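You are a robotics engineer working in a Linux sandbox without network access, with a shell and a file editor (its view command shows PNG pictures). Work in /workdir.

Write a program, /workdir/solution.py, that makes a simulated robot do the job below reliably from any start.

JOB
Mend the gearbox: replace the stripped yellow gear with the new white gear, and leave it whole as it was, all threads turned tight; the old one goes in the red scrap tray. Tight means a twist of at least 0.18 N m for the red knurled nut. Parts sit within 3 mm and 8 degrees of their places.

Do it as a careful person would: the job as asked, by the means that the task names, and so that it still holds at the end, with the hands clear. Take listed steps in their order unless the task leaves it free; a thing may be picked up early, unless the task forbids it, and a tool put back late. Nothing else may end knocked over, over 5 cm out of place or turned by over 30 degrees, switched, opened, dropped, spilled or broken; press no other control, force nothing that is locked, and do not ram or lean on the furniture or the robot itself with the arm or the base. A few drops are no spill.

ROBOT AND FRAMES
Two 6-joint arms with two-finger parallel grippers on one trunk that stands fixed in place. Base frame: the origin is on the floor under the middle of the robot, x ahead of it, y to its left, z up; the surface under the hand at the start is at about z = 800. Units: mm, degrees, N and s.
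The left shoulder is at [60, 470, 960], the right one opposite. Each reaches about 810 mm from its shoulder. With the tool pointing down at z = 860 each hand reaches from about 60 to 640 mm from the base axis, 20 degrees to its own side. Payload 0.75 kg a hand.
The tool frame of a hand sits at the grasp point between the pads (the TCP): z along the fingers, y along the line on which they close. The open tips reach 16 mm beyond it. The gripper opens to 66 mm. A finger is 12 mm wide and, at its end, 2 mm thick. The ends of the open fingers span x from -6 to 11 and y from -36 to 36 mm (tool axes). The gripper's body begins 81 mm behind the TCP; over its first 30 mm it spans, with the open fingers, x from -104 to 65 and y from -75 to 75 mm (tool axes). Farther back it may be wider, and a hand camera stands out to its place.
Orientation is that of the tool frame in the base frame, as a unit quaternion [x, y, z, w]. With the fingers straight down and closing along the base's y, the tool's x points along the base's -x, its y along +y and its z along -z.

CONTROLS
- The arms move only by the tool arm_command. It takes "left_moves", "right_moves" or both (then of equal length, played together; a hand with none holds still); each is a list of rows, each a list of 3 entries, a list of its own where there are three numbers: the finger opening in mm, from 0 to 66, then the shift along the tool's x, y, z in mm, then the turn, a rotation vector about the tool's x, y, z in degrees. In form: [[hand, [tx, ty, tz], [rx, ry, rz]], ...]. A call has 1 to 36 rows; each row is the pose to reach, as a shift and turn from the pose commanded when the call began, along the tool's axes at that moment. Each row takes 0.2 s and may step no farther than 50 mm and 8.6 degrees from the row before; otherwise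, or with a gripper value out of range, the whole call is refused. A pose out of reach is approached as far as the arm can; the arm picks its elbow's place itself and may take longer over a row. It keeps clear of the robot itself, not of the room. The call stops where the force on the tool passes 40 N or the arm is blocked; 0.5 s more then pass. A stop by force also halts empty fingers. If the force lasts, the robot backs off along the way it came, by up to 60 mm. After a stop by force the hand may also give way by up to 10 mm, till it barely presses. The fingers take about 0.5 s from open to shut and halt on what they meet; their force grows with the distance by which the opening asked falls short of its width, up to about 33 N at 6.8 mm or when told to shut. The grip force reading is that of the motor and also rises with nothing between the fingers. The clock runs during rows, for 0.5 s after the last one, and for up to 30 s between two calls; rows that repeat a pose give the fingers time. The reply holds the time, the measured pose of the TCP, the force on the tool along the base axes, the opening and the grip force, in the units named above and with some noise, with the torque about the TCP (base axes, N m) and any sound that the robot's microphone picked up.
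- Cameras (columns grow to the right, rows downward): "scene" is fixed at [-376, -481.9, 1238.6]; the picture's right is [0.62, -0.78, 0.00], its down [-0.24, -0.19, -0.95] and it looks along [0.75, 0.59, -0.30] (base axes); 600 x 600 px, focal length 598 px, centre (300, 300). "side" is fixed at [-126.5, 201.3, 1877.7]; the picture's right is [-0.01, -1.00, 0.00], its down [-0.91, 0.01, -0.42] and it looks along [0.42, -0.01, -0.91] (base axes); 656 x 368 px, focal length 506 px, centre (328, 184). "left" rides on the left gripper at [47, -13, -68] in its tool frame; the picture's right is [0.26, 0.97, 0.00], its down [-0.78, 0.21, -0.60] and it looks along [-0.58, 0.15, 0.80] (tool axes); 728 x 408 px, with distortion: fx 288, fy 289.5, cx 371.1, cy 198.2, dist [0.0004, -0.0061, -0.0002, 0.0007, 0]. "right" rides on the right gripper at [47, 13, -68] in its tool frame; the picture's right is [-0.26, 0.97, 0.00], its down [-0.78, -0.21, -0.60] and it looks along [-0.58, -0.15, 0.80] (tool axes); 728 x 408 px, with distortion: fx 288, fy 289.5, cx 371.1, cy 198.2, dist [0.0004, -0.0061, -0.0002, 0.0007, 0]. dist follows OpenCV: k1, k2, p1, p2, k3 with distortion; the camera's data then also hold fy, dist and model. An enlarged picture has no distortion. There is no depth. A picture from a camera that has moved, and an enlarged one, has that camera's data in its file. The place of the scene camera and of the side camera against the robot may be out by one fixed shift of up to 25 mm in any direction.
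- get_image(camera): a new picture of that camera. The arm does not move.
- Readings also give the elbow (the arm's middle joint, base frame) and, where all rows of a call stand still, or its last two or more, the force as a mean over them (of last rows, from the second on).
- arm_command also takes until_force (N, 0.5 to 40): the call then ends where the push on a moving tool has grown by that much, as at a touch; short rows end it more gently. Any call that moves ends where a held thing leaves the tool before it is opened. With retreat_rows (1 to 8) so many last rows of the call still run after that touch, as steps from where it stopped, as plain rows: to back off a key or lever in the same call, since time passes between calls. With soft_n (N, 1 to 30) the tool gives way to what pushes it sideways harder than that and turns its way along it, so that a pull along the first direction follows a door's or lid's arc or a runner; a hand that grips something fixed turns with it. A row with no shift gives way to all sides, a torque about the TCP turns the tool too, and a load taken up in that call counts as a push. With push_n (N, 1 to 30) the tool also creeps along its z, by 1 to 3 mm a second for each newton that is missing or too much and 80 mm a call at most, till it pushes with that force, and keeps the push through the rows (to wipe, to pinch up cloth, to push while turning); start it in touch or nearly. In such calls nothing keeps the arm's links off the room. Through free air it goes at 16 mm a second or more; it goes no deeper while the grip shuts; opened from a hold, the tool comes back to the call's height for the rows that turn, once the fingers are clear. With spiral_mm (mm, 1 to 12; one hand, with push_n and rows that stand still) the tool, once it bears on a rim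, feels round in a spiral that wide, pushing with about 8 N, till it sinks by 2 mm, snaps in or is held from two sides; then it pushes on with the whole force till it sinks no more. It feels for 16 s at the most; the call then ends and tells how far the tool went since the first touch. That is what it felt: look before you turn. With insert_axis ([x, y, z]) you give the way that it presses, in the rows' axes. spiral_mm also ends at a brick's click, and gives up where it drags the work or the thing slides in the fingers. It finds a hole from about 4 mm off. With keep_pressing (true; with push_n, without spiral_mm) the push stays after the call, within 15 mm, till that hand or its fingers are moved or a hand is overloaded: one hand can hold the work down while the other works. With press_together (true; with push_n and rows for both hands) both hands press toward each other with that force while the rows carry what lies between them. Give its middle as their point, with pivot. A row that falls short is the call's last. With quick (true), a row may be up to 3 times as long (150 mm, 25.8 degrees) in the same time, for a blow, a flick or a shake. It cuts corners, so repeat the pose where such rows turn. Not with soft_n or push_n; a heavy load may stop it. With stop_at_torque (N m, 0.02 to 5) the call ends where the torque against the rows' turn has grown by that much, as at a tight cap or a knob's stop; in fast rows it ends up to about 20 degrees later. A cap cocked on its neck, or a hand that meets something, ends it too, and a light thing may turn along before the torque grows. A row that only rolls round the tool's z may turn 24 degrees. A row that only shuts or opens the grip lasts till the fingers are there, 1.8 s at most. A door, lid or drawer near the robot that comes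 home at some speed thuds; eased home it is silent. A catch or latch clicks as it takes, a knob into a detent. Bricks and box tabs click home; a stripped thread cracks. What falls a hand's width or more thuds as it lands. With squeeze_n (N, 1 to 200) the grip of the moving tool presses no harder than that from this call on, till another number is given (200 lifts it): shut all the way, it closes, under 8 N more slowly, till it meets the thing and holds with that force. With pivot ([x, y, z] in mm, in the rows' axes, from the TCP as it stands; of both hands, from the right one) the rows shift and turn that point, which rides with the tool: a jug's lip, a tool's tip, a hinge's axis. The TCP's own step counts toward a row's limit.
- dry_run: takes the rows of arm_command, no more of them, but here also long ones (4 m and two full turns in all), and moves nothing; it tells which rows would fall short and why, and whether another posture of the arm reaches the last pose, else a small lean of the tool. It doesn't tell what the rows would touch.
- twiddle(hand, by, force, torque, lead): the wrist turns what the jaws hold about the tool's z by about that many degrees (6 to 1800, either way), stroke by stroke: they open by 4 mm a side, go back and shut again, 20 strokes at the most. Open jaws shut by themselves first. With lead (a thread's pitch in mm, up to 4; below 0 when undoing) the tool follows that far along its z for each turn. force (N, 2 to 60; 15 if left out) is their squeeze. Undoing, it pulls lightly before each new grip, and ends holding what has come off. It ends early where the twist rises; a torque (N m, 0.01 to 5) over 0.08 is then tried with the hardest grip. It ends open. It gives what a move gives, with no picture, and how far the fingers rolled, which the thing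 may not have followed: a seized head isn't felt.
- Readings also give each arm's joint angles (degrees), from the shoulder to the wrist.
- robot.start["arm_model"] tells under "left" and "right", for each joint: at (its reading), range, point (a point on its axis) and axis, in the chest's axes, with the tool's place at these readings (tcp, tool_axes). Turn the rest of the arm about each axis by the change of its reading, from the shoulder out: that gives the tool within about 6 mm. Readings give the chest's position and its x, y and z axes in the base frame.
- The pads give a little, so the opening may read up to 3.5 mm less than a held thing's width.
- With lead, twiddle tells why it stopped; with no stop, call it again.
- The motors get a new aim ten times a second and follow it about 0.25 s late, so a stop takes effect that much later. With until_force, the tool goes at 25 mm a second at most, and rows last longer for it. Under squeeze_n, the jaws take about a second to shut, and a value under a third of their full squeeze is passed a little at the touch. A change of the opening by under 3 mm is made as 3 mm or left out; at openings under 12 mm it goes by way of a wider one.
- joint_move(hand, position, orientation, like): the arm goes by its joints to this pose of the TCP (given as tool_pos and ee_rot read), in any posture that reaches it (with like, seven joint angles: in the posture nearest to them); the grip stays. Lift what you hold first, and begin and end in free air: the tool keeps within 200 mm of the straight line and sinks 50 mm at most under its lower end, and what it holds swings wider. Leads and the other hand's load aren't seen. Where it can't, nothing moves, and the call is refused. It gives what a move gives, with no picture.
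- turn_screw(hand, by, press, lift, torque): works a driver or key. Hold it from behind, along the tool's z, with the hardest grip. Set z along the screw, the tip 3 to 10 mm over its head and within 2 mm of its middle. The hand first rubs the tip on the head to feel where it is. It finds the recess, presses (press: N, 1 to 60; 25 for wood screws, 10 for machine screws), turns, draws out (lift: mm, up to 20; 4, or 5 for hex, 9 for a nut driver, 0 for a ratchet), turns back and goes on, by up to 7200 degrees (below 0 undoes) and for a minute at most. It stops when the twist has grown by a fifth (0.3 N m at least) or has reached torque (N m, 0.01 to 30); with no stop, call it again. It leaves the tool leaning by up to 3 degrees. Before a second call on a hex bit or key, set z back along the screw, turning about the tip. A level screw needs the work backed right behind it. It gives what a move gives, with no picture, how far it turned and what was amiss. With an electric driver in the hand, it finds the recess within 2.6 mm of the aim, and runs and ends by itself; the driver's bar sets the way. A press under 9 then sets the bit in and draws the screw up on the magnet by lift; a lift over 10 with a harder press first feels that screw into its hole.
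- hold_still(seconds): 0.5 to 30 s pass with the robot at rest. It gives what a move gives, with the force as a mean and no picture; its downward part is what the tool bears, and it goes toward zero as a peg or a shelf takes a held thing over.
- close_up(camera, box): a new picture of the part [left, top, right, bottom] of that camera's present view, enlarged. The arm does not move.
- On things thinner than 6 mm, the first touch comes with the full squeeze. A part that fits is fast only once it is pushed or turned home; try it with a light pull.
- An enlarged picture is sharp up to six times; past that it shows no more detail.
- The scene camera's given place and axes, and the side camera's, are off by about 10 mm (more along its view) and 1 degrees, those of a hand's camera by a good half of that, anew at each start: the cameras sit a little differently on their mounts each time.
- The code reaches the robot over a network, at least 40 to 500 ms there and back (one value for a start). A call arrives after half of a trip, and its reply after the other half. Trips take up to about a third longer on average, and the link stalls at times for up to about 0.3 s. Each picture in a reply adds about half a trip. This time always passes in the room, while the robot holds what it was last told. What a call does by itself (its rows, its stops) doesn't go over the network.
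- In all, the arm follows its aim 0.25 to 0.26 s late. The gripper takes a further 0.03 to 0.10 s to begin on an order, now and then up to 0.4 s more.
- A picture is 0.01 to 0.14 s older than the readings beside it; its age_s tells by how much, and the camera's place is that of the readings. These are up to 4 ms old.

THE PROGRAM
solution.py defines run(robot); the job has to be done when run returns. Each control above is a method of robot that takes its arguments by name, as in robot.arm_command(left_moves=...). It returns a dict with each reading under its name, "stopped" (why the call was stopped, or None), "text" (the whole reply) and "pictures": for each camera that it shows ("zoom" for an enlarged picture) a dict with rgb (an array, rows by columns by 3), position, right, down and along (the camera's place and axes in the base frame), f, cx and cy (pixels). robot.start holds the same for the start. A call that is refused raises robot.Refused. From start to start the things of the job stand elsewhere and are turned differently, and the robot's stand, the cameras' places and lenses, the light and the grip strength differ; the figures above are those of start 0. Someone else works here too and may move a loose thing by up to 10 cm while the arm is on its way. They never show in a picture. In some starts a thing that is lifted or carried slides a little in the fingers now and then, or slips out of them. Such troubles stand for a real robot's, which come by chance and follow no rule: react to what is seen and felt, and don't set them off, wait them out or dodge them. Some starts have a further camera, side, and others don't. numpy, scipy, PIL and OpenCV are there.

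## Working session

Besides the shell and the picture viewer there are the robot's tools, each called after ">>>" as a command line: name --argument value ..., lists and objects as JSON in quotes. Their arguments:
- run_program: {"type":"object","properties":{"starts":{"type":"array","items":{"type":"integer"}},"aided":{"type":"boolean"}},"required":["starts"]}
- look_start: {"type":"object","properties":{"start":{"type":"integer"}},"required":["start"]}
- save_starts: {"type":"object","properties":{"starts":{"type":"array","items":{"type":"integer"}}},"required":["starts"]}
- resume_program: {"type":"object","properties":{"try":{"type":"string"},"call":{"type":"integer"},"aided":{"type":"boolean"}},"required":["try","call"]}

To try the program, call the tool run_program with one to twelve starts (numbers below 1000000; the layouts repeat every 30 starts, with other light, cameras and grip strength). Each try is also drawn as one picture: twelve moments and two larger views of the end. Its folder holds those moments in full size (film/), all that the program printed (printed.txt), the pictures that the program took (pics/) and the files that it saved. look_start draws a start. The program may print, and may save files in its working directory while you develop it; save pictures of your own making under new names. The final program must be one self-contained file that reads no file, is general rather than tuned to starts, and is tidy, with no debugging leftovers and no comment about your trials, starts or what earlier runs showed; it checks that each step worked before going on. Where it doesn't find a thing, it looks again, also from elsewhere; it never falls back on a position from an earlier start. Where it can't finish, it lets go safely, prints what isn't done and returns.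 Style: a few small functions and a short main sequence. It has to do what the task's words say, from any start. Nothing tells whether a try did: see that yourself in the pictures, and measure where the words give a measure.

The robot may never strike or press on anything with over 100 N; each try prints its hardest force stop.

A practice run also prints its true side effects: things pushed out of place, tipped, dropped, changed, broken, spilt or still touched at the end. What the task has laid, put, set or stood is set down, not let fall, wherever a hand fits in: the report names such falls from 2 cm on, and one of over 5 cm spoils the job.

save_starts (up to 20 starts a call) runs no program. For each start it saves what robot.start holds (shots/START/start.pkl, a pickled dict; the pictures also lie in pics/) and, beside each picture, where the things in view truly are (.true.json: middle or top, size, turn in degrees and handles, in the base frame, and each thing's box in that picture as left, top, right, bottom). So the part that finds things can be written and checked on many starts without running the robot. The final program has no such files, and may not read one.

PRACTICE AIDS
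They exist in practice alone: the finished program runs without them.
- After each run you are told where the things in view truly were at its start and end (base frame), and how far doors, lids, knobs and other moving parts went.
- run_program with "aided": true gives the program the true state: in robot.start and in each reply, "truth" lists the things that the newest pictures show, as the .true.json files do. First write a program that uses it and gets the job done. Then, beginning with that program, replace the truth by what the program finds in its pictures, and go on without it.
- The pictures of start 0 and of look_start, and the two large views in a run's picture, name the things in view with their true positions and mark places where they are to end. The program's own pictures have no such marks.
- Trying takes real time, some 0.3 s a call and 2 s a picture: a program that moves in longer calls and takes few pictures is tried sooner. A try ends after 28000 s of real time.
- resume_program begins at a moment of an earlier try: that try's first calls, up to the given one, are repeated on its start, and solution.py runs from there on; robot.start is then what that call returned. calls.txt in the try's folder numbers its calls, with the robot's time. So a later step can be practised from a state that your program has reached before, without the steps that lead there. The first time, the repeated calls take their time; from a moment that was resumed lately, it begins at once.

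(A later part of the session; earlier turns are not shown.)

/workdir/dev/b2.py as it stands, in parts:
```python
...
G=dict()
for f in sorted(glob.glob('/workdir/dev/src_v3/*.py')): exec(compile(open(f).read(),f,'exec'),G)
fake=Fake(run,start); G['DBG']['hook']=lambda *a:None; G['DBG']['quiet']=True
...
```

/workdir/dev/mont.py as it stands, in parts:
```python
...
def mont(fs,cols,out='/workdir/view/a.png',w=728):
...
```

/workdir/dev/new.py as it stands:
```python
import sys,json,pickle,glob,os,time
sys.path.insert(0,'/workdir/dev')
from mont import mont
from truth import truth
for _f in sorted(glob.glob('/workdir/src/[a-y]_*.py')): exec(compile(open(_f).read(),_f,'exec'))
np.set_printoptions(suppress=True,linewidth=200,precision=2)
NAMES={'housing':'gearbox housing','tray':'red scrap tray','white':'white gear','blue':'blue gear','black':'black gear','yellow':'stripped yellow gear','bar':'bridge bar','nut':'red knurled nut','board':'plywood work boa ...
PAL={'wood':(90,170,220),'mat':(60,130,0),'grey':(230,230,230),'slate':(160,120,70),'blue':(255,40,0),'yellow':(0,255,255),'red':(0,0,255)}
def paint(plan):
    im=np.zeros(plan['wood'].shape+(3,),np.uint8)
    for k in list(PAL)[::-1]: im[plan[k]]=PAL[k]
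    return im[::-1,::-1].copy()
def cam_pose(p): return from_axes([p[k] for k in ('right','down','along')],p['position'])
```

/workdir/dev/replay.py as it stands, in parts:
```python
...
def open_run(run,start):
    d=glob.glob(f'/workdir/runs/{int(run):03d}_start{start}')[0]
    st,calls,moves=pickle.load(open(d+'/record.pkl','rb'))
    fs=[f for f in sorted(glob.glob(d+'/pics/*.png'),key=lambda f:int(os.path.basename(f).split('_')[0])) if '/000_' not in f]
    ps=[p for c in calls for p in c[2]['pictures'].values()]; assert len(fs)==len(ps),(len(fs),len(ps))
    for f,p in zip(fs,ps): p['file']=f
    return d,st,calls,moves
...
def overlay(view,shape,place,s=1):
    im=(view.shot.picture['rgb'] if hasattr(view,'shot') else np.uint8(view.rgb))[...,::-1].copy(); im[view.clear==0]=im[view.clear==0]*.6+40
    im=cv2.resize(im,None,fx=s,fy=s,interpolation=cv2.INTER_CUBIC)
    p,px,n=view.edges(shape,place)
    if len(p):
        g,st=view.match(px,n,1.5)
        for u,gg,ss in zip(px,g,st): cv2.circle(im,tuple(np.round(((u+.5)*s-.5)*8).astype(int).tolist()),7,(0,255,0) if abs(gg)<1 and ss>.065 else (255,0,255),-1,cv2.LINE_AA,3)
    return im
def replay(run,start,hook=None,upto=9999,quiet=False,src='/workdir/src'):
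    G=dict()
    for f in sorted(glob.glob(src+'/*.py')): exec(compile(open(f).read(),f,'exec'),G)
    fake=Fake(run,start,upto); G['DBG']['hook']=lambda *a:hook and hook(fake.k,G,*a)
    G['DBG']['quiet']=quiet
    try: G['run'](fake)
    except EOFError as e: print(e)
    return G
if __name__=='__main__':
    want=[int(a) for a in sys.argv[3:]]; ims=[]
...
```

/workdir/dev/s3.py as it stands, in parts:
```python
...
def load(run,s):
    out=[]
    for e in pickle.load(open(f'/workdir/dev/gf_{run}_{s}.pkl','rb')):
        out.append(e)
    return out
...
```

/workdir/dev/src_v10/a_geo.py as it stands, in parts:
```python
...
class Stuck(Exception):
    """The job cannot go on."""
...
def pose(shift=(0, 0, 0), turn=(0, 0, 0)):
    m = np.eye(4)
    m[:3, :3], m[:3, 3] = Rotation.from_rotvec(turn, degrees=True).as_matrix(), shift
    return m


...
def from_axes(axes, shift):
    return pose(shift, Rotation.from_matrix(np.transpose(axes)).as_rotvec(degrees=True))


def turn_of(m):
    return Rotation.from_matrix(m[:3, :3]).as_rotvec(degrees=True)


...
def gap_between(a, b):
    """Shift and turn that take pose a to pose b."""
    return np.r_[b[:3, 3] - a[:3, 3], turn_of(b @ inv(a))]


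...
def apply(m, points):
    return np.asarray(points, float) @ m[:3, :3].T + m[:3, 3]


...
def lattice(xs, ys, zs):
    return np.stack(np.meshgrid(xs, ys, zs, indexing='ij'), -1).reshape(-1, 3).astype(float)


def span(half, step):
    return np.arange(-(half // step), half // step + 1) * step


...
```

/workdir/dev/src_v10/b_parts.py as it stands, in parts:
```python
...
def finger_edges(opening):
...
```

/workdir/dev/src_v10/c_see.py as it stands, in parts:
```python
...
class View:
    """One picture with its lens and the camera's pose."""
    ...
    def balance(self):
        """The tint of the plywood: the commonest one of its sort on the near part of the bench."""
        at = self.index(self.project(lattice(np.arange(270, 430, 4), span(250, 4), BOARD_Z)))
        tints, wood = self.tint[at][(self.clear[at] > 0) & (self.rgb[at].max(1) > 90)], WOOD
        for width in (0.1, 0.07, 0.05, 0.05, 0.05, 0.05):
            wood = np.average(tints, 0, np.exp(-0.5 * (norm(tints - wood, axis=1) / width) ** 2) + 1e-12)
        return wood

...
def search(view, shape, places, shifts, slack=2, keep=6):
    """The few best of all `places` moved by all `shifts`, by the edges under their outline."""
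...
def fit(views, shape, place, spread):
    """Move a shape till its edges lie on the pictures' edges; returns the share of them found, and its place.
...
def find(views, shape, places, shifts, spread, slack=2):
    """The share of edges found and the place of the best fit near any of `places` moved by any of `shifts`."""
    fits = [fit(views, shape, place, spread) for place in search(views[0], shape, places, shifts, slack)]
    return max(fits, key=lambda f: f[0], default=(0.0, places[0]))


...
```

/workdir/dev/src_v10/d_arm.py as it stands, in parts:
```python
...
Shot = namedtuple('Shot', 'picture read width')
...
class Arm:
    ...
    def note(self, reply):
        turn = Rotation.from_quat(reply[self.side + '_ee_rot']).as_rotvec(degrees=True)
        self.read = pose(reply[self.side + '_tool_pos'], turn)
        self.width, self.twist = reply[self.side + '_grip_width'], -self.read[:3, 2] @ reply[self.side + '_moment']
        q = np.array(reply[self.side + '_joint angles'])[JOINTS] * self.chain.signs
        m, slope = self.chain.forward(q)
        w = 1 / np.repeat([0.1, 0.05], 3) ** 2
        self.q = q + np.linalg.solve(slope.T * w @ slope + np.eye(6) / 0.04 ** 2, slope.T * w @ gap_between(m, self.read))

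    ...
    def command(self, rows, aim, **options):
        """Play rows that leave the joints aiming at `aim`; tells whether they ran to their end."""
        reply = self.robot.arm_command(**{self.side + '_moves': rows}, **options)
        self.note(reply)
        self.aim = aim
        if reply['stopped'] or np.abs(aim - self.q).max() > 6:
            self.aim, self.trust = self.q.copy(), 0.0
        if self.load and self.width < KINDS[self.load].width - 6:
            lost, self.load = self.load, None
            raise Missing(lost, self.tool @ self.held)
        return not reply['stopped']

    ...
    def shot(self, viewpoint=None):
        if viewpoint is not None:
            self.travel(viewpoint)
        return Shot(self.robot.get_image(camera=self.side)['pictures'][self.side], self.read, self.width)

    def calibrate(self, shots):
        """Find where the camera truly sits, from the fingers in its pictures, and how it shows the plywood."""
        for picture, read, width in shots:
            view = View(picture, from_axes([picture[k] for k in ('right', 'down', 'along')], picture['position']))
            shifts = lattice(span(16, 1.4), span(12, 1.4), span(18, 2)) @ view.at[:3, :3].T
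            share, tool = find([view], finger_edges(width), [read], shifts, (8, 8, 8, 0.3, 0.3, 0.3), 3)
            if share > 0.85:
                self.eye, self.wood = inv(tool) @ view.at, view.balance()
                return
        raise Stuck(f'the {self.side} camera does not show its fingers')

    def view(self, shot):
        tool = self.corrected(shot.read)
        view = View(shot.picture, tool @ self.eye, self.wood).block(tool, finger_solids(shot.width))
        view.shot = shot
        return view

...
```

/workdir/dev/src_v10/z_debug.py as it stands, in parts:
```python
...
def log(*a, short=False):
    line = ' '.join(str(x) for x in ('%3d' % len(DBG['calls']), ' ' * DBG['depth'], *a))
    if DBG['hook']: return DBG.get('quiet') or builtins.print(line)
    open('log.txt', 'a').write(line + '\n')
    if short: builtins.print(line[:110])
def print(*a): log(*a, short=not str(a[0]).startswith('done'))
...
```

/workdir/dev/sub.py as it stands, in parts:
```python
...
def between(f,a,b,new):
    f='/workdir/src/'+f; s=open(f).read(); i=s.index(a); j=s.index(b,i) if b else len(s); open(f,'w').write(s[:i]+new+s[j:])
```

View /workdir/view/a.png

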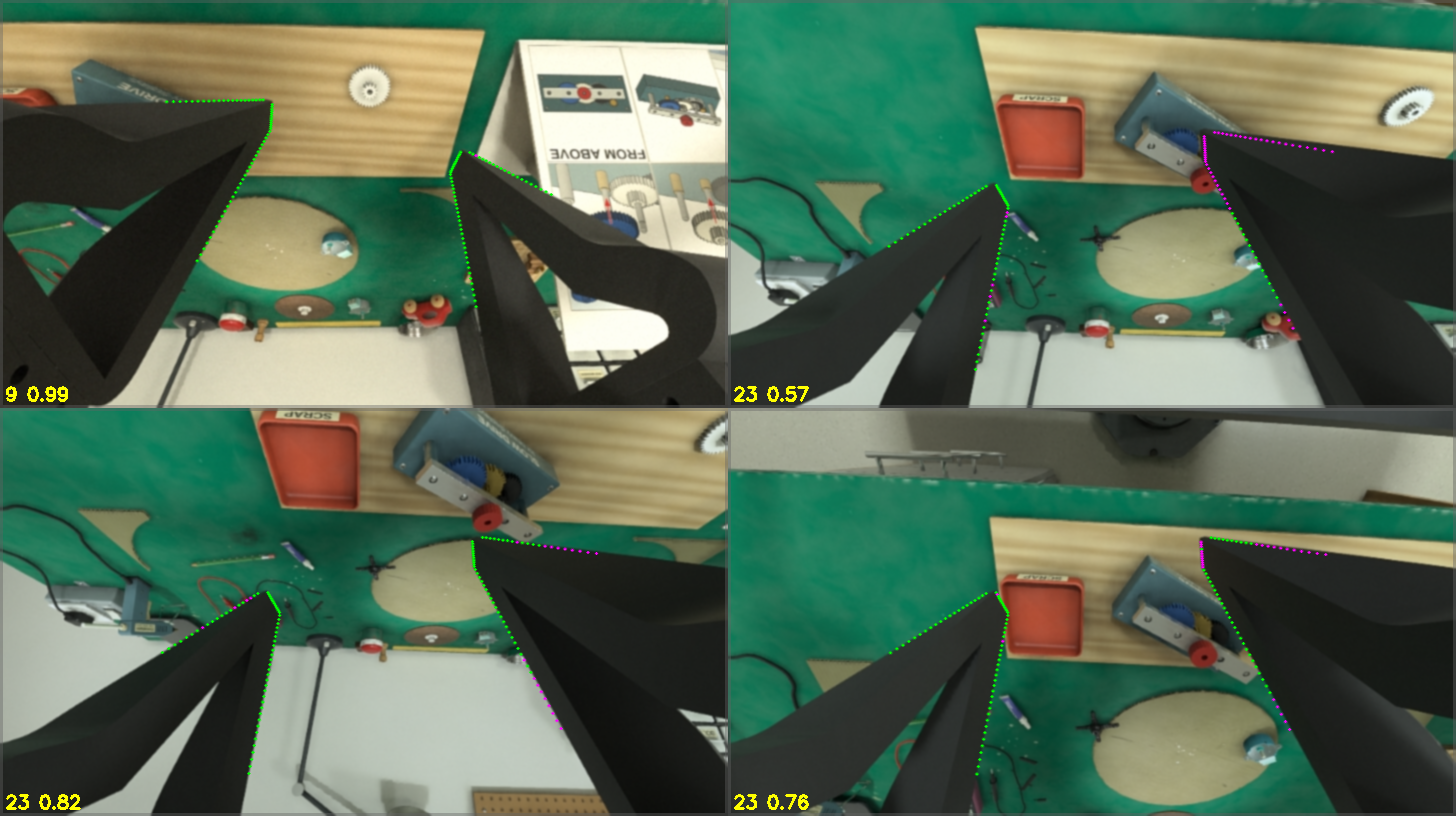

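```bash
cd /workdir; export OMP_NUM_THREADS=1; cat > dev/w3.py <<'E'
from replay import *
import sys
def shots_of(run,start):
    d,s0,calls,moves=open_run(run,start); out={'left':[],'right':[]}; last=s0
    for k,c in enumerate(calls[:60]):
        if c[0]=='arm_command': last=c[2]
        if c[0]=='get_image' and len(out[c[1]['camera']])<3:
            side=c[1]['camera']; p=c[2]['pictures'][side]; p['rgb']=cv2.imread(p['file'])[...,::-1].copy()
            read=pose(last[side+'_tool_pos'],Rotation.from_quat(last[side+'_ee_rot']).as_rotvec(degrees=True))
            out[side].append(Shot(p,read,last[side+'_grip_width']))
    return out
if __name__=='__main__':
  for d in sorted(glob.glob('/workdir/runs/%s_start*'%sys.argv[1])):
    run,start=os.path.basename(d).split('_start')
    for side,shots in shots_of(run,start).items():
        vs=[View(p,inv(read)@cam_pose(p)) for p,read,w in shots]; sh=finger_edges(shots[0].width)
        shifts=lattice(span(16,1.4),span(12,1.4),span(18,2))@vs[0].at[:3,:3].T
        ps=search(vs[1],sh,[np.eye(4)],shifts,3); o=''
        for r in (0.3,0.7,2):
            s,t=max((fit(vs,sh,p,(8,8,8,r,r,r)) for p in ps),key=lambda f:f[0])
            o+=' | %.2f %s %s'%(s,np.round(apply(t,(3,0,12))-(3,0,12),1),np.round(turn_of(t),1))
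        print(start,side[0],o,'f %.0f'%shots[0].picture['f'])
E
(python3 dev/w3.py 028 > /tmp/a1.txt 2>&1 &  python3 dev/w3.py 027 > /tmp/a2.txt 2>&1; wait); cat /tmp/a1.txt /tmp/a2.txt
```

```text
121 l  | 0.87 [-4.1 -6.6 -2. ] [ 0.  -0.1  0.1] | 0.87 [-4.2 -6.5 -2.1] [ 0.1 -0.3  0.2] | 0.87 [-4.2 -6.5 -2. ] [ 0.1 -0.4  0.2] f 288
121 r  | 0.69 [ 5.4 -5.2 -2.5] [-0.1  0.   0.1] | 0.72 [ 5.4 -5.1 -2.4] [-0.4  0.1  0.1] | 0.74 [ 5.4 -5.1 -2.4] [-0.6  0.1 -0. ] f 288
122 l  | 0.62 [ 5.1 -3.4 -4.9] [0.  0.  0.1] | 0.61 [ 5.1 -3.4 -4.9] [0.  0.  0.1] | 0.61 [ 5.1 -3.3 -5. ] [0.1 0.  0.2] f 288
122 r  | 0.71 [ 4.8 -0.9  5.9] [ 0.4 -0.1 -0.4] | 0.81 [ 4.6 -1.   6. ] [ 0.6 -0.2 -0.6] | 0.80 [ 4.6 -1.1  6. ] [ 0.7 -0.2 -0.6] f 288
123 l  | 0.76 [ 1.9 -0.6  0.8] [-0.1  0.1  0.1] | 0.76 [ 2.  -0.6  0.7] [-0.1  0.3  0.1] | 0.76 [ 2.1 -0.6  0.7] [0.1 0.7 0.3] f 288
123 r  | 0.69 [-5.1  0.3  5.4] [ 0.3  0.  -0.2] | 0.76 [-5.1  0.3  5.5] [ 0.5  0.  -0.2] | 0.79 [-5.1  0.3  5.5] [ 0.6  0.2 -0.2] f 288
124 l  | 0.63 [-2.2  8.6 -1.7] [ 0.   0.  -0.1] | 0.67 [-2.3  8.5 -1.3] [-0.   0.  -0.3] | 0.66 [-2.3  8.5 -1.2] [-0.1  0.  -0.5] f 288
124 r  | 0.74 [ 5.3 -2.8 -2. ] [-0.1 -0.   0.1] | 0.76 [ 5.3 -2.8 -1.9] [-0.  -0.   0.2] | 0.75 [ 5.3 -2.8 -1.9] [-0.  -0.   0.2] f 288
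126 l  | 0.80 [-3.1 -3.3 -1.3] [ 0.  -0.1 -0. ] | 0.80 [-3.1 -3.3 -1.3] [ 0.  -0.2  0. ] | 0.82 [-3.2 -3.3 -1.3] [ 0.1 -0.3  0.1] f 288
126 r  | 0.55 [ 7.8  3.8 -2.9] [0.1 0.  0. ] | 0.54 [ 7.8  3.8 -2.9] [0.2 0.1 0.1] | 0.57 [ 7.8  3.8 -2.9] [0.3 0.3 0.1] f 288
128 l  | 0.62 [-1.4  0.4 -3.6] [ 0.  -0.1 -0. ] | 0.63 [-1.5  0.4 -3.6] [-0.  -0.3 -0.1] | 0.64 [-1.5  0.4 -3.6] [ 0.  -0.4 -0. ] f 288
128 r  | 0.65 [ 7.4  1.9 -8.1] [ 0.  -0.1  0.1] | 0.69 [ 7.3  1.8 -8.4] [-0.1 -0.3 -0.2] | 0.69 [ 7.3  1.8 -8.4] [-0.1 -0.4 -0.2] f 288
131 l  | 0.67 [ 9.4 -1.7 -5.7] [ 0.1  0.1 -0.2] | 0.67 [ 9.5 -1.7 -5.7] [ 0.1  0.2 -0.3] | 0.68 [ 9.5 -1.8 -5.7] [ 0.   0.4 -0.3] f 288
131 r  | 0.95 [ 1.8 -3.1  6.3] [-0.   0.  -0.1] | 0.94 [ 1.8 -3.1  6.3] [-0.1  0.1 -0.2] | 0.94 [ 1.8 -3.1  6.3] [-0.1  0.1 -0.2] f 288
132 l  | 0.77 [-1.8 -3.7  4.6] [ 0.2 -0.1 -0.1] | 0.78 [-1.8 -3.7  4.6] [ 0.6 -0.1  0.2] | 0.78 [-1.9 -3.7  4.5] [ 0.9 -0.2  0.3] f 288
132 r  | 0.57 [ 11.7  10.2 -13.6] [ 0.2 -0.1 -0.2] | 0.59 [ 11.6  10.2 -13.6] [ 0.4  0.  -0.3] | 0.60 [ 11.6  10.2 -13.6] [ 0.5  0.1 -0.3] f 288
134 l  | 0.80 [-3.4  3.1 -4.1] [ 0.1 -0.  -0.2] | 0.79 [-3.5  3.  -4. ] [-0.  -0.1 -0.3] | 0.79 [-3.5  3.  -4. ] [-0.1 -0.2 -0.4] f 288
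134 r  | 0.72 [ 1.8 -0.7 -5.1] [-0.  -0.   0.2] | 0.70 [ 1.7 -0.7 -5. ] [ 0.1 -0.1  0.4] | 0.70 [ 1.7 -0.7 -4.9] [ 0.2 -0.2  0.5] f 288
136 l  | 0.81 [ 3.  -3.   9.9] [0.  0.  0.1] | 0.82 [ 3.  -3.   9.9] [0.1 0.  0.2] | 0.83 [ 3.  -2.9  9.9] [ 0.2 -0.   0.2] f 288
136 r  | 0.71 [-1.9 -0.5 -5.8] [ 0.4 -0.1 -0.5] | 0.80 [-2.  -0.6 -5.7] [ 0.6 -0.5 -0.7] | 0.83 [-2.1 -0.6 -5.7] [ 0.7 -0.8 -0.7] f 288
140 l  | 0.83 [-0.   1.5 -3.3] [ 0.2 -0.1 -0.2] | 0.85 [-0.   1.5 -3.3] [ 0.3 -0.2 -0.2] | 0.85 [-0.1  1.5 -3.2] [ 0.3 -0.2 -0.2] f 288
140 r  | 0.73 [-4.8 -3.5 -8.3] [ 0.1 -0.  -0.2] | 0.68 [-5.  -3.7 -8.1] [ 0.1 -0.2 -0.5] | 0.67 [-5.  -3.8 -8. ] [ 0.1 -0.3 -0.5] f 288
142 l  | 0.76 [-5.7  6.6  7.9] [-0.1 -0.   0. ] | 0.76 [-5.7  6.6  8. ] [-0.3 -0.1 -0. ] | 0.76 [-5.8  6.6  8.1] [-0.4 -0.1 -0.2] f 288
142 r  | 0.78 [ 1.5 -1.4 -1.9] [ 0.1 -0.1 -0.2] | 0.81 [ 1.4 -1.4 -2. ] [ 0.1 -0.1 -0.4] | 0.81 [ 1.4 -1.5 -2.1] [ 0.  -0.2 -0.4] f 288
100 l  | 0.85 [1.6 3.3 3.3] [-0.   0.1  0.1] | 0.85 [1.6 3.3 3.3] [-0.   0.2  0.1] | 0.84 [1.6 3.3 3.3] [-0.   0.3  0.2] f 288
100 r  | 0.71 [-0.6  3.9 -2.1] [ 0.1 -0.   0. ] | 0.70 [-0.3  3.8 -1.9] [-0.1  0.1 -0.4] | 0.72 [-0.3  3.8 -2. ] [-0.3  0.2 -0.5] f 288
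103 l  | 0.75 [-0.6  0.9 -2.5] [ 0.  -0.1 -0.1] | 0.77 [-0.7  0.8 -2.4] [-0.1 -0.4 -0.3] | 0.78 [-0.8  0.8 -2.4] [-0.3 -0.5 -0.4] f 288
103 r  | 0.83 [-3.9 -2.6  9.2] [-0.2 -0.1 -0. ] | 0.84 [-3.8 -2.6  9.1] [-0.3 -0.1 -0.1] | 0.85 [-3.8 -2.6  9.1] [-0.4 -0.1 -0.2] f 288
105 l  | 0.56 [ 6.8 -1.4 -1.9] [ 0.1  0.1 -0.1] | 0.56 [ 6.9 -1.4 -1.9] [ 0.1  0.3 -0.1] | 0.57 [ 7.  -1.3 -1.9] [0.7 0.7 0.2] f 288
105 r  | 0.78 [-1.2 -1.1 -1.2] [ 0.2  0.  -0.2] | 0.77 [-1.2 -1.1 -1.2] [ 0.3  0.1 -0.2] | 0.78 [-1.1 -1.1 -1.2] [ 0.3  0.2 -0.2] f 288
107 l  | 0.87 [ 3.2 -6.1 -6.7] [-0.2 -0.1  0.1] | 0.90 [ 3.2 -6.1 -6.8] [-0.4 -0.1 -0. ] | 0.89 [ 3.2 -6.2 -6.8] [-0.6 -0.3 -0.2] f 288
107 r  | 0.87 [-16.3  -0.2   9.5] [-0.2 -0.   0.2] | 0.85 [-16.3  -0.1   9.5] [-0.2 -0.   0.3] | 0.85 [-16.4  -0.1   9.5] [-0.1 -0.   0.4] f 288
109 l  | 0.92 [-2.2 -2.4 -2.2] [ 0.1  0.  -0.1] | 0.91 [-2.2 -2.4 -2.2] [ 0.2  0.  -0. ] | 0.92 [-2.2 -2.4 -2.2] [ 0.2 -0.  -0. ] f 288
109 r  | 0.74 [ 3.  -3.   5.8] [ 0.2  0.1 -0.1] | 0.77 [ 3.2 -3.1  5.6] [ 0.2  0.4 -0.3] | 0.77 [ 3.3 -3.1  5.5] [ 0.1  0.6 -0.4] f 288
111 l  | 0.83 [0.7 4.8 6.6] [ 0.1  0.1 -0.1] | 0.84 [0.7 4.8 6.6] [ 0.2  0.2 -0.1] | 0.83 [0.8 4.8 6.6] [ 0.2  0.3 -0.1] f 288
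111 r  | 0.74 [-2.7 -1.6  0.6] [-0.   0.1 -0. ] | 0.73 [-2.5 -1.7  0.5] [-0.1  0.4 -0.1] | 0.72 [-2.4 -1.7  0.4] [-0.2  0.7 -0.2] f 288
117 l  | 0.72 [-2.   4.7  1.2] [-0.1 -0.1  0.1] | 0.74 [-2.   4.7  1.1] [ 0.  -0.3  0.3] | 0.75 [-2.1  4.7  1. ] [ 0.2 -0.5  0.4] f 288
117 r  | 0.61 [ 7.5  6.6 -9. ] [-0.1 -0.   0.1] | 0.62 [ 7.5  6.6 -9. ] [-0.2 -0.1  0.1] | 0.62 [ 7.4  6.6 -9.1] [-0.2 -0.1  0.1] f 288
90 l  | 0.83 [-3.6 -3.8  0.3] [ 0.1 -0.1 -0.1] | 0.83 [-3.7 -3.8  0.2] [ 0.2 -0.3 -0.1] | 0.87 [-3.5 -3.7  0.3] [ 0.7 -0.5  0.5] f 288
90 r  | 0.80 [-2.6 -2.5  1.3] [ 0.  -0.1  0. ] | 0.81 [-2.6 -2.5  1.4] [ 0.1 -0.1  0.1] | 0.82 [-2.7 -2.5  1.4] [ 0.1 -0.2  0.1] f 288
92 l  | 0.90 [1.3 1.7 3. ] [ 0.2  0.  -0.1] | 0.89 [1.4 1.7 2.9] [0.4 0.1 0.1] | 0.88 [1.4 1.8 2.9] [0.5 0.2 0.2] f 288
92 r  | 0.62 [-4.2  1.2  3.6] [-0.1 -0.1  0.2] | 0.66 [-4.4  1.3  3.8] [-0.1 -0.4  0.3] | 0.66 [-4.4  1.3  3.9] [-0.1 -0.6  0.3] f 288
95 l  | 0.68 [6.  7.2 0.4] [-0.1  0.1  0.1] | 0.78 [6.1 7.2 0.5] [-0.3  0.2  0.2] | 0.80 [6.2 7.3 0.5] [-0.1  0.5  0.3] f 288
95 r  | 0.68 [ 7.9  1.8 -4.9] [ 0.2  0.2 -0.1] | 0.71 [ 8.1  1.6 -4.7] [ 0.1  0.5 -0.4] | 0.74 [ 8.1  1.6 -4.7] [ 0.   0.6 -0.5] f 288
97 l  | 0.87 [-3.7  5.8  6.4] [-0.  0. -0.] | 0.87 [-3.7  5.8  6.4] [-0.1 -0.  -0.1] | 0.87 [-3.8  5.7  6.4] [-0.3 -0.2 -0.3] f 288
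97 r  | 0.83 [-2.   6.5 -2.7] [ 0.3 -0.1 -0.6] | 0.85 [-2.   6.3 -2.7] [ 0.4 -0.1 -0.7] | 0.86 [-2.   6.3 -2.7] [ 0.4 -0.1 -0.8] f 288
99 l  | 0.71 [ 10.3 -11.9  -5.9] [ 0.   0.1 -0. ] | 0.73 [ 10.3 -11.9  -5.9] [ 0.1  0.2 -0. ] | 0.73 [ 10.4 -11.9  -5.8] [ 0.1  0.3 -0.1] f 288
99 r  | 0.62 [ 15.1   7.5 -10.3] [ 0.   0.  -0.3] | 0.61 [ 15.1   7.4 -10.3] [-0.1  0.  -0.4] | 0.61 [ 15.1   7.4 -10.4] [-0.2 -0.  -0.5] f 288
```

```bash
cd /workdir; export OMP_NUM_THREADS=1; sed -i 's/vs=\[View(p,inv(read)@cam_pose(p)) for p,read,w in shots\]/vs=[View(p,inv(shots[0].read)@cam_pose(shots[0].picture)) for p,read,w in shots]/' dev/w3.py;  (python3 dev/w3.py 028 > /tmp/a1.txt 2>&1 &  python3 dev/w3.py 027 > /tmp/a2.txt 2>&1; wait); cat /tmp/a1.txt /tmp/a2.txt | cut -c1-135 | sort -k4 | head -16; cat /tmp/a1.txt /tmp/a2.txt | awk -F'|' '{print substr($2,2,4), substr($3,2,4), substr($4,2,4)}' | awk '{a+=$1;b+=$2;c+=$3}END{print a/NR,b/NR,c/NR}'
```

```text
136 r  | 0.63 [-2.  -0.5 -6.9] [ 0.3 -0.  -0.1] | 0.97 [-2.  -1.  -5.9] [ 0.8 -0.8 -0.8] | 0.97 [-2.  -1.  -5.9] [ 0.8 -0.9 -0.8] f 288
131 l  | 0.91 [ 9.4 -1.6 -5.6] [-0.   0.1 -0.3] | 0.92 [ 9.4 -1.7 -5.6] [-0.1  0.2 -0.3] | 0.92 [ 9.4 -1.7 -5.6] [-0.1  0.2 -0.4] f 288
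100 l  | 0.91 [1.7 3.4 3.2] [-0.1  0.1  0.1] | 0.92 [1.7 3.4 3.2] [-0.1  0.2  0. ] | 0.92 [1.8 3.4 3.2] [-0.1  0.3  0. ] f 288
97 l  | 0.93 [-4.1  5.7  6.3] [-0.2 -0.1  0. ] | 0.94 [-4.1  5.7  6.4] [-0.3 -0.1 -0.1] | 0.94 [-4.1  5.6  6.4] [-0.3 -0.2 -0.1] f 288
105 l  | 0.94 [ 6.  -1.9  0.2] [0.2 0.1 0. ] | 0.93 [ 6.  -1.9  0.1] [0.3 0.3 0.1] | 0.93 [ 6.  -1.9  0.1] [0.4 0.3 0.1] f 288
117 l  | 0.94 [-1.9  4.7  1.3] [ 0.  -0.2  0.3] | 0.94 [-1.9  4.7  1.3] [ 0.1 -0.3  0.4] | 0.94 [-1.9  4.7  1.2] [ 0.2 -0.4  0.5] f 288
99 l  | 0.95 [ 10.3 -11.8  -6.1] [0.1 0.2 0.2] | 0.95 [ 10.3 -11.8  -6.1] [0.2 0.3 0.2] | 0.95 [ 10.4 -11.8  -6.1] [0.2 0.3 0.2] f 288
123 l  | 0.95 [ 2.  -0.4  1. ] [-0.1  0.3  0.2] | 0.96 [ 2.1 -0.4  1. ] [-0.1  0.6  0.2] | 0.97 [ 2.1 -0.4  0.9] [-0.1  0.7  0.2] f 288
136 l  | 0.95 [ 2.9 -3.  10. ] [0.1 0.  0.1] | 0.96 [ 2.9 -3.  10. ] [ 0.2 -0.   0.2] | 0.96 [ 2.9 -3.  10. ] [ 0.2 -0.   0.2] f 288
107 l  | 0.95 [ 3.1 -6.3 -6.5] [-0.3 -0.1  0. ] | 0.97 [ 3.1 -6.3 -6.5] [-0.5 -0.2 -0.1] | 0.96 [ 3.1 -6.3 -6.5] [-0.6 -0.2 -0.2] f 288
132 l  | 0.95 [-1.7 -3.7  4.4] [ 0.4 -0.1 -0.1] | 0.96 [-1.7 -3.6  4.3] [ 0.6 -0.2  0.1] | 0.96 [-1.8 -3.6  4.3] [ 0.8 -0.3  0.2] f 288
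134 l  | 0.95 [-3.5  3.  -4.1] [ 0.  -0.  -0.3] | 0.94 [-3.6  3.  -4.1] [-0.1 -0.  -0.4] | 0.94 [-3.6  3.  -4.1] [-0.1 -0.  -0.4] f 288
99 r  | 0.96 [ 15.2   7.1 -10.8] [ 0.  -0.2 -0.5] | 0.96 [ 15.2   7.1 -10.8] [-0.  -0.2 -0.5] | 0.95 [ 15.2   7.1 -10.8] [-0.1 -0.2 -0.
134 r  | 0.96 [ 2.  -0.5 -5.3] [ 0.  -0.2  0.2] | 0.97 [ 1.9 -0.5 -5.3] [ 0.1 -0.4  0.3] | 0.97 [ 1.9 -0.5 -5.3] [ 0.2 -0.4  0.3] f 288
117 r  | 0.96 [ 7.5  6.6 -9. ] [-0.1  0.   0.1] | 0.96 [ 7.5  6.6 -9. ] [-0.2  0.   0.1] | 0.96 [ 7.5  6.6 -9. ] [-0.2  0.   0.1] f 288
140 l  | 0.96 [-0.   1.4 -3.4] [ 0.3 -0.1 -0.3] | 0.95 [-0.   1.3 -3.4] [ 0.3 -0.2 -0.3] | 0.96 [-0.   1.3 -3.4] [ 0.3 -0.2 -0.3] f 288
0.958125 0.966875 0.966875
```

```bash
cd /workdir; export OMP_NUM_THREADS=1; cat > dev/w4.py <<'E'
from w3 import *
import re
R=[]
for d in sorted(glob.glob('/workdir/runs/0*_start*')):
    run,start=os.path.basename(d).split('_start')
    if int(run)<18 or not os.path.exists(d+'/log.txt'): continue
    L=[l for l in open(d+'/log.txt') if re.search(r'find -> box (0\.[89]|1\.).* 10[5-9]\d\.\d y',l)][:2]
    s0,calls,_=pickle.load(open(d+'/record.pkl','rb'))
    for l in L:
        dd=np.array(re.search(r'd\[(.*)\]',l)[1].split(),float); side='left' if float(l.split('(')[1].split()[1])>0 else 'right'
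        p=next(c[2]['pictures'][side] for c in calls if c[0]=='get_image' and c[1]['camera']==side)
        R.append(np.r_[int(start),cam_pose(p)[:3,:3].T@dd])
R=np.array(R); R=R[np.unique(np.c_[R[:,0],R[:,1:].round(-0)],axis=0,return_index=True)[1]]; print(len(R),R[:,1:].std(0),R[:,1:].mean(0)); print(np.sort(np.abs(R[:,1:]),0)[-8:].T)
E
python3 dev/w4.py
```

```text
160 [3.76 3.77 7.29] [0.05 0.19 0.18]
[[ 7.35  7.37  7.83  8.09  8.46  8.61  8.88 10.62]
 [ 7.48  7.83  7.83  7.92  8.49  8.9   9.12  9.53]
 [14.33 15.65 15.78 17.15 18.52 19.02 19.73 19.77]]
```

```bash
cd /workdir; export OMP_NUM_THREADS=1; cat > /tmp/e1.py <<'E'
import sys; sys.path.insert(0,'dev')
from sub import *
between('d_arm.py','''        for picture, read, width in shots:
            view = View(''','''    def view(self, shot):''','''        picture, read, width = shots[0]
        at = from_axes([picture[k] for k in ('right', 'down', 'along')], picture['position'])
        views, shifts = [View(shot.picture, at) for shot in shots], lattice(span(16, 1.4), span(16, 1.4), span(28, 2))
        share, tool = max((find(views[k:] + views[:k], finger_edges(width), [read], shifts @ at[:3, :3].T, (8, 8, 8, 1, 1, 1), 3)
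                           for k in range(len(views))), key=lambda f: f[0])
        if share < 0.7:
            raise Stuck(f'the {self.side} camera does not show its fingers')
        self.eye, self.wood = inv(tool) @ at, views[0].balance()

''')
E
python3 /tmp/e1.py; python3 dev/replay.py 28 136 | cut -c1-150; cat > dev/w5.py <<'E'
from w3 import *
import new
for d in sorted(glob.glob('/workdir/runs/%s_start*'%sys.argv[1])):
    run,start=os.path.basename(d).split('_start'); o=''
    for side,shots in shots_of(run,start).items():
        picture, read, width = shots[0]; at=cam_pose(picture)
        views, shifts = [View(shot.picture, at) for shot in shots], lattice(span(16, 1.4), span(16, 1.4), span(28, 2))
        o+=' '+' '.join('%.2f'%find(views[k:] + views[:k], finger_edges(width), [read], shifts @ at[:3, :3].T, (8, 8, 8, 1, 1, 1), 3)[0] for k in range(3))+' |'
    print(start,o,end='   ')
E
(python3 dev/w5.py '02[68]' > /tmp/a1.txt 2>&1 &  python3 dev/w5.py '02[57]' > /tmp/a2.txt 2>&1; wait); cat /tmp/a1.txt /tmp/a2.txt
```

```text
  9  find -> box 0.96 (247.9 168.6 1058.9 y164.5 t10.2) d[ -1.8  -2.1 -10.4]
  9  find -> box 0.96 (247.9 168.6 1058.9 y164.5 t10.2) d[ -1.8  -2.1 -10.4]
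  9  find -> box 0.96 (247.9 168.6 1058.9 y164.5 t10.2) d[ -1.8  -2.1 -10.4]
  9  spots wood 0.79[386 -10  88]
  9  candidates -> housing 0.57[372 -72  56]
 12  spots slate 0.53[392 -70  63]
 12  find -> box 0.93 (393.2 -71.1 813.8 y-119.6 t2.4) d[ 1.2 -1.1  4.8]
 12  level -> left lean [-1.   2.2  0. ] rise -2.3
 12  look_at -> housing True (386.6 -66.1 809.0 y-119.6 t0.0) 
 14  spots slate 0.55[378 -64  61]
 14  find -> box 0.89 (384.4 -66.4 808.2 y-119.9 t0.4) d[ 6.4 -2.4 -0.8]
 14  level -> left lean [-0.6  2.4  0. ] rise -0.7
 14  align -> left yaw 0.7 housing (387.1 -65.5 809.0 y-118.9 t0.0) 
 23  find -> box 0.97 (251.8 -169.0 1076.8 y-164.2 t11.4) d[ 0.9 -0.3  6.2]
 23  find -> box 0.97 (251.8 -169.0 1076.8 y-164.2 t11.4) d[ 0.9 -0.3  6.2]
 23  find -> box 0.97 (251.8 -169.0 1076.8 y-164.2 t11.4) d[ 0.9 -0.3  6.2]
 23  spots wood 0.70[380   2  89]
 23  candidates -> housing 0.58[372 -58  68] 0.53[396 -50  58] 0.50[400 -64  56] 0.49[394 -60  58]
 24  move err [-114.6 -109.8   39.1   -0.5    6.3    0.2] F[-0.9 -0.5 -1.6] M0.01 w65.9 slack 3
 25  move err [-146.2 -323.2   86.9    1.    -0.7  -14.9] F[-0.7 -1.8  1.1] M0.08 w65.9 slack 25
 25  calls 25 pictures 8 real 50 s cpu 49
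diverged at 25
55  0.97 0.97 0.97 | 0.97 0.97 0.97 |   60  0.94 0.94 0.94 | 0.97 0.97 0.97 |   62  0.97 0.97 0.97 | 0.98 0.98 0.98 |   65  0.96 0.96 0.96 | 0.96 0.96 0.96 |   66  0.96 0.96 0.96 | 0.98 0.98 0.98 |   68  0.96 0.96 0.96 | 0.99 0.99 0.99 |   69  0.96 0.96 0.96 | 0.98 0.98 0.98 |   71  0.93 0.93 0.94 | 0.98 0.98 0.98 |   74  0.97 0.97 0.97 | 0.96 0.96 0.96 |   76  0.98 0.98 0.98 | 0.98 0.98 0.98 |   78  0.97 0.97 0.97 | 0.99 0.99 0.99 |   83  0.97 0.97 0.97 | 0.97 0.97 0.97 |   121  0.97 0.97 0.97 | 0.98 0.98 0.98 |   122  0.99 0.99 0.99 | 0.97 0.97 0.97 |   123  0.96 0.96 0.96 | 0.96 0.96 0.96 |   124  0.97 0.97 0.97 | 0.97 0.97 0.97 |   126  0.98 0.98 0.98 | 0.97 0.97 0.97 |   128  0.96 0.96 0.96 | 0.98 0.98 0.98 |   131  0.92 0.92 0.92 | 0.98 0.98 0.98 |   132  0.96 0.96 0.96 | 0.96 0.96 0.96 |   134  0.94 0.94 0.94 | 0.97 0.97 0.97 |   136  0.96 0.96 0.96 | 0.97 0.97 0.97 |   140  0.96 0.96 0.96 | 0.98 0.98 0.98 |   142  0.97 0.98 0.98 | 0.98 0.98 0.98 |   20  0.94 0.94 0.94 | 0.99 0.99 0.99 |   31  0.97 0.97 0.97 | 0.99 0.99 0.99 |   33  0.95 0.95 0.95 | 0.97 0.97 0.97 |   37  0.98 0.98 0.98 | 0.99 0.99 0.99 |   41  0.96 0.96 0.96 | 0.98 0.98 0.98 |   42  0.93 0.93 0.93 | 0.96 0.96 0.96 |   44  0.96 0.96 0.97 | 0.97 0.97 0.97 |   50  0.93 0.93 0.93 | 0.99 0.99 0.99 |   52  0.95 0.95 0.95 | 0.96 0.96 0.96 |   54  0.97 0.97 0.97 | 0.97 0.97 0.97 |   55  0.96 0.96 0.96 | 0.98 0.98 0.98 |   59  0.97 0.97 0.97 | 0.99 0.99 0.99 |   100  0.92 0.92 0.92 | 0.97 0.97 0.97 |   103  0.97 0.97 0.97 | 0.99 0.99 0.99 |   105  0.93 0.93 0.93 | 0.99 0.99 0.99 |   107  0.96 0.96 0.96 | 0.97 0.97 0.97 |   109  0.96 0.96 0.96 | 0.97 0.97 0.97 |   111  0.98 0.98 0.98 | 0.98 0.98 0.98 |   117  0.94 0.94 0.94 | 0.96 0.96 0.96 |   90  0.98 0.98 0.98 | 0.98 0.98 0.98 |   92  0.97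 0.97 0.97 | 0.96 0.96 0.96 |   95  0.97 0.97 0.97 | 0.99 0.99 0.99 |   97  0.94 0.94 0.94 | 0.97 0.97 0.97 |   99  0.95 0.95 0.95 | 0.96 0.96 0.96 |   
```

```bash
cd /workdir; export OMP_NUM_THREADS=1; cat > /tmp/e1.py <<'E'
import sys; sys.path.insert(0,'dev')
from sub import *
between('d_arm.py','''        share, tool = max((find(views[k:]''','''        if share < 0.7:''','''        share, tool = find(views, finger_edges(width), [read], shifts @ at[:3, :3].T, (8, 8, 8, 1, 1, 1), 3)
''')
E
python3 /tmp/e1.py; cat > dev/s8.py <<'E'
import glob,re,collections,numpy as np,sys
S=collections.defaultdict(list)
for f in sorted(glob.glob('/workdir/runs/0*_start*/log.txt')):
    run=int(f.split('/')[-2][:3])
    if run<int(sys.argv[1]) or run==26: continue
    L=open(f).read().split('\n'); tag=f.split('/')[-2]
    for i,(a,b) in enumerate(zip(L,L[1:])):
        n=re.search(r'find -> (\w+) ([\d.]+)',a)
        if n:
            m=re.search(r'(check_mounted -> \w+|held \w+|level|reach_round -> |grip_nut|lift_nut)',b)
            if m: S[n[1],m[1]].append((float(n[2]),tag+':'+a.split()[0]))
        n=re.search(r'spots (\w+) ([\d.]+)',a)
        if n and ('look_at -> tray' in b or n[1] in('wood','slate')): S['spots',n[1]].append((float(n[2]),tag+':'+a.split()[0]))
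for k,v in sorted(S.items()):
    v.sort(); print(k,len(v),'med',v[len(v)//2][0],[x[0] for x in v[:6]],v[0][1],v[1][1])
E
python3 dev/s8.py 24
```

```text
('bar', 'check_mounted -> bar') 90 med 0.95 [0.74, 0.75, 0.76, 0.81, 0.81, 0.83] 025_start59:109 025_start20:264
('bar', 'held bar') 96 med 0.93 [0.77, 0.82, 0.83, 0.83, 0.84, 0.86] 027_start100:258 028_start142:236
('bar', 'reach_round -> ') 45 med 1.0 [0.76, 0.82, 0.89, 0.92, 0.92, 0.93] 025_start44:239 024_start24:295
('blue', 'check_mounted -> blue') 89 med 0.83 [0.55, 0.62, 0.74, 0.74, 0.74, 0.76] 024_start0:232 027_start97:250
('blue', 'held blue') 90 med 0.88 [0.81, 0.82, 0.83, 0.83, 0.83, 0.84] 027_start105:137 027_start100:141
('blue', 'reach_round -> ') 44 med 0.91 [0.57, 0.71, 0.84, 0.86, 0.87, 0.87] 025_start31:219 028_start142:204
('box', 'level') 832 med 0.88 [0.58, 0.6, 0.62, 0.67, 0.67, 0.68] 028_start124:12 024_start4:12
('box', 'lift_nut') 46 med 0.95 [0.83, 0.83, 0.85, 0.85, 0.88, 0.89] 024_start8:95 027_start92:98
('nut', 'check_mounted -> nut') 179 med 0.92 [0.49, 0.69, 0.73, 0.73, 0.78, 0.81] 024_start4:310 027_start97:34
('nut', 'grip_nut') 775 med 0.92 [0.71, 0.83, 0.85, 0.85, 0.85, 0.85] 024_start25:340 025_start50:347
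('nut', 'held nut') 141 med 0.97 [0.89, 0.89, 0.91, 0.92, 0.92, 0.92] 024_start24:97 027_start95:104Traceback (most recent call last):
  File "/workdir/dev/s8.py", line 15, in <module>
    v.sort(); print(k,len(v),'med',v[len(v)//2][0],[x[0] for x in v[:6]],v[0][1],v[1][1])
                                                                                 ~^^^
IndexError: list index out of range
```

```bash
cd /workdir; sed -i 's/v\[0\]\[1\],v\[1\]\[1\])/[x[1] for x in v[:2]])/' dev/s8.py; python3 dev/s8.py 24 | tail -n +12; export OMP_NUM_THREADS=1; python3 - <<'E'
import sys; sys.path.insert(0,'dev')
from replay import *
ims=[]
for run,start,k,src in ((25,52,147,'v7'),(28,124,12,'v10'),(24,0,232,'v6')):
    def hook(kk,G,views,shape,r):
        if kk==k:
            for v in views:
                im=overlay(v,shape,r[1]); cv2.putText(im,'%d %d %.2f'%(start,k,r[0]),(5,400),0,.6,(0,255,255),2); ims.append(im)
    replay(run,start,hook,k,True,'/workdir/dev/src_'+src)
mont(ims,2)
E
```

```text
('nut', 'held thing') 1 med 0.9 [0.9] ['024_start20:40']
('nut', 'reach_round -> ') 44 med 0.94 [0.79, 0.84, 0.86, 0.89, 0.89, 0.9] ['025_start59:275', '024_start0:265']
('spots', 'red') 46 med 1.2 [1.01, 1.08, 1.08, 1.09, 1.09, 1.09] ['027_start103:175', '027_start111:148']
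('spots', 'slate') 191 med 0.56 [0.36, 0.37, 0.37, 0.37, 0.37, 0.37] ['028_start122:11', '025_start33:26']
('spots', 'wood') 142 med 0.82 [0.56, 0.57, 0.57, 0.57, 0.58, 0.58] ['025_start52:8', '024_start25:9']
('white', 'check_mounted -> white') 45 med 0.81 [0.6, 0.69, 0.7, 0.71, 0.73, 0.73] ['028_start142:195', '027_start92:208']
('white', 'check_mounted -> yellow') 45 med 0.68 [0.52, 0.55, 0.55, 0.56, 0.58, 0.6] ['025_start52:147', '025_start33:151']
('white', 'held white') 58 med 0.86 [0.66, 0.77, 0.78, 0.78, 0.79, 0.8] ['027_start92:189', '027_start99:201']
('white', 'held yellow') 68 med 0.79 [0.72, 0.72, 0.73, 0.74, 0.74, 0.74] ['024_start26:176', '027_start100:166']
('white', 'reach_round -> ') 50 med 0.92 [0.55, 0.58, 0.71, 0.81, 0.84, 0.86] ['025_start54:211', '027_start103:206']
diverged at 147
diverged at 12
diverged at 232
```

View /workdir/view/a.png

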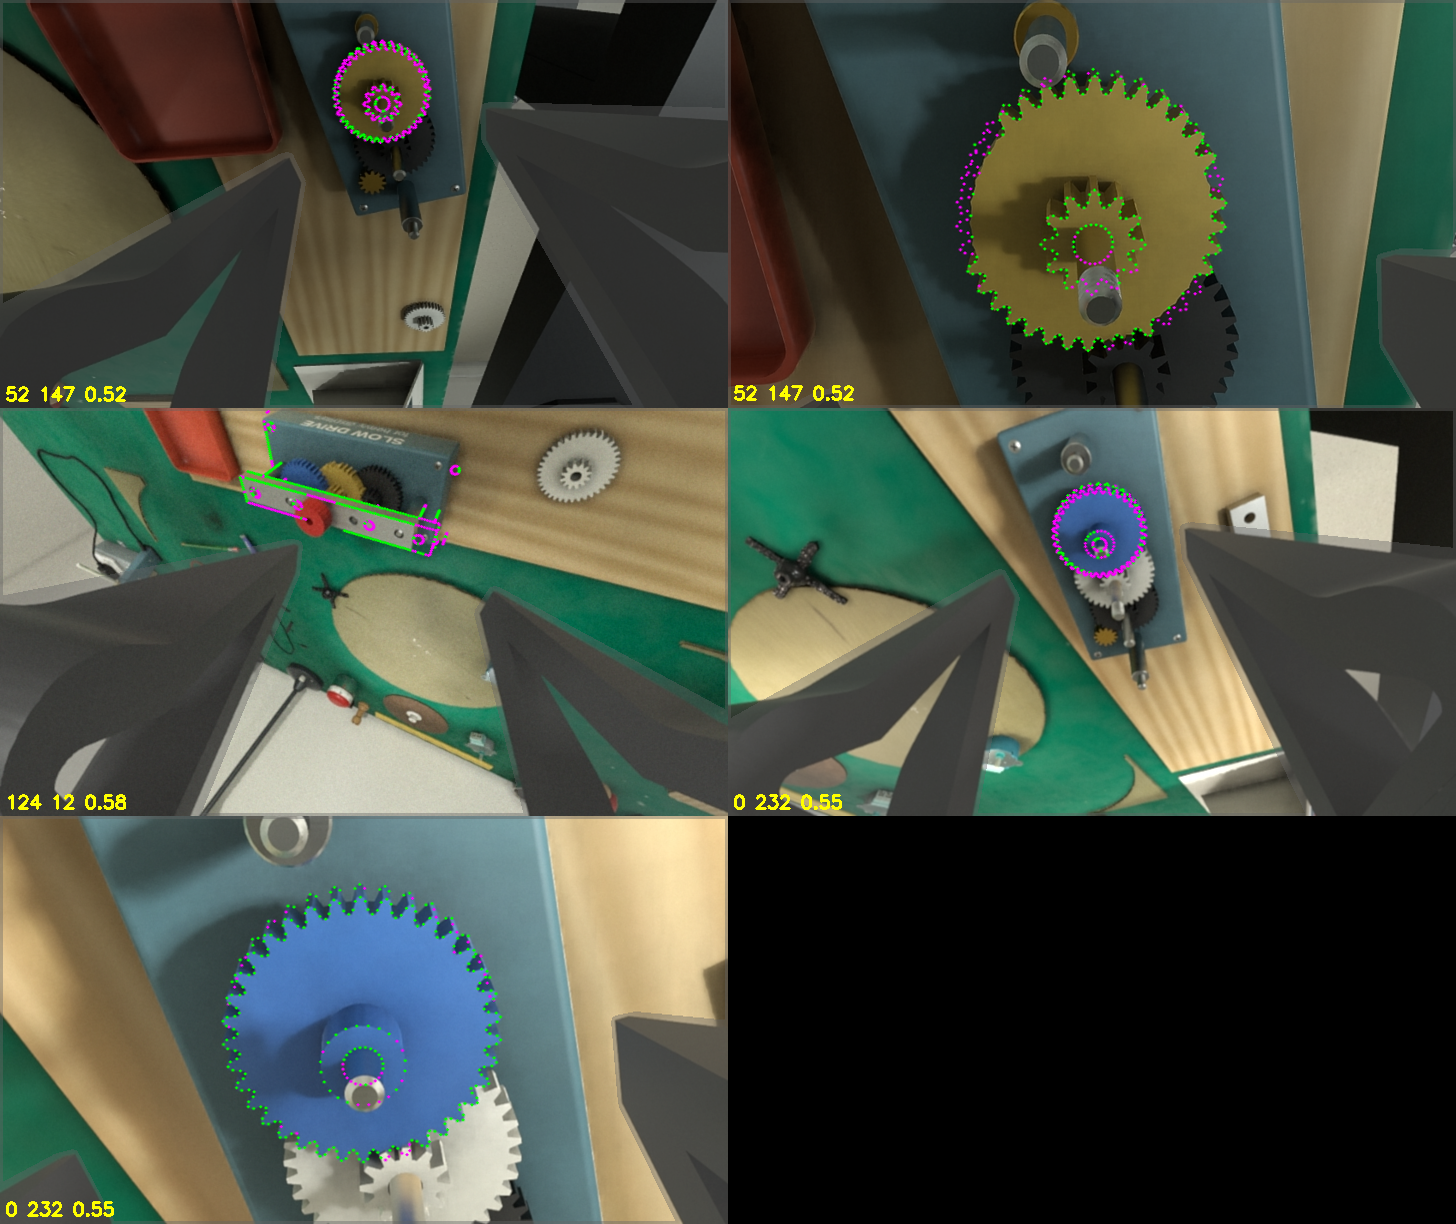

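```bash
cd /workdir; export OMP_NUM_THREADS=1; cat > dev/w6.py <<'E'
from replay import *
def rd(r,side): return pose(r[side+'_tool_pos'],Rotation.from_quat(r[side+'_ee_rot']).as_rotvec(degrees=True))
A=[];B=[]
for run,start in ((25,52),(24,0),(28,124),(28,121),(27,92),(27,103),(25,31)):
    d,s0,calls,moves=open_run(run,start); last=s0; M={'left':[],'right':[]}
    for k,c in enumerate(calls):
        if c[0]=='arm_command': last=c[2]
        else:
            side=c[1]['camera']; p=list(c[2]['pictures'].values())[0]
            M[side].append((k+1,c[0],inv(rd(last,side))@cam_pose(p),p.get('age_s')))
    for side,m in M.items():
        g=np.array([gap_between(m[0][2],x[2]) for x in m]); g-=np.median(g,0)
        for x,gg in zip(m,g):
            (A if x[1]=='get_image' else B).append(gg)
            if (start,x[0]) in ((52,146),(52,147),(0,231),(0,232),(92,170),(92,171),(103,205),(103,206),(31,218),(31,219)): print(start,x[0],x[1],gg,x[3])
for X in (A,B): X=np.array(X); print(X.std(0),np.percentile(norm(X[:,:3],axis=1),[50,90,99,100]),np.percentile(norm(X[:,3:],axis=1),[50,90,99,100]))
print(p.keys()); print({k:v for k,v in p.items() if k!='rgb'})
E
python3 dev/w6.py
```

```text
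52 146 get_image [ 0.28  0.23 -0.12  0.06 -0.1   0.02] 0.108
52 147 close_up [ 0.56  0.46 -0.33 -0.08  0.02  0.03] 0.121
0 231 get_image [-0.18 -0.22  0.15 -0.05 -0.09  0.03] 0.045
0 232 close_up [ 0.19  0.52 -0.06 -0.23 -0.01  0.05] 0.016
92 170 get_image [ 1.14 -0.43 -2.   -0.09 -0.17  0.06] 0.027
92 171 close_up [ 2.61 -0.66 -5.08 -0.01  0.13  0.11] 0.03
103 205 get_image [-0.27  0.07 -0.03  0.01 -0.02 -0.03] 0.047
103 206 close_up [-0.22  0.65 -0.05 -0.16  0.   -0.07] 0.038
31 218 get_image [ 0.15  0.1   0.01  0.19  0.12 -0.02] 0.04
31 219 close_up [ 0.32 -0.05 -0.1   0.3   0.17 -0.02] 0.048
[0.36 0.3  0.23 0.08 0.08 0.05] [0.42 0.74 1.16 2.66] [0.1  0.19 0.32 0.42]
[0.41 0.31 0.47 0.09 0.09 0.05] [0.43 0.77 1.21 5.95] [0.1  0.2  0.38 0.45]
dict_keys(['position', 'right', 'down', 'along', 'f', 'cx', 'cy', 'age_s', 'file'])
{'position': array([ 357.5,   74.5, 1006.8]), 'right': array([ 0.51,  0.86, -0.01]), 'down': array([ 0.7 , -0.41,  0.58]), 'along': array([ 0.49, -0.31, -0.82]), 'f': 954.3, 'cx': 397.6, 'cy': 422.5, 'age_s': 0.05, 'file': '/workdir/runs/025_start31/pics/393_zoom.png'}
```

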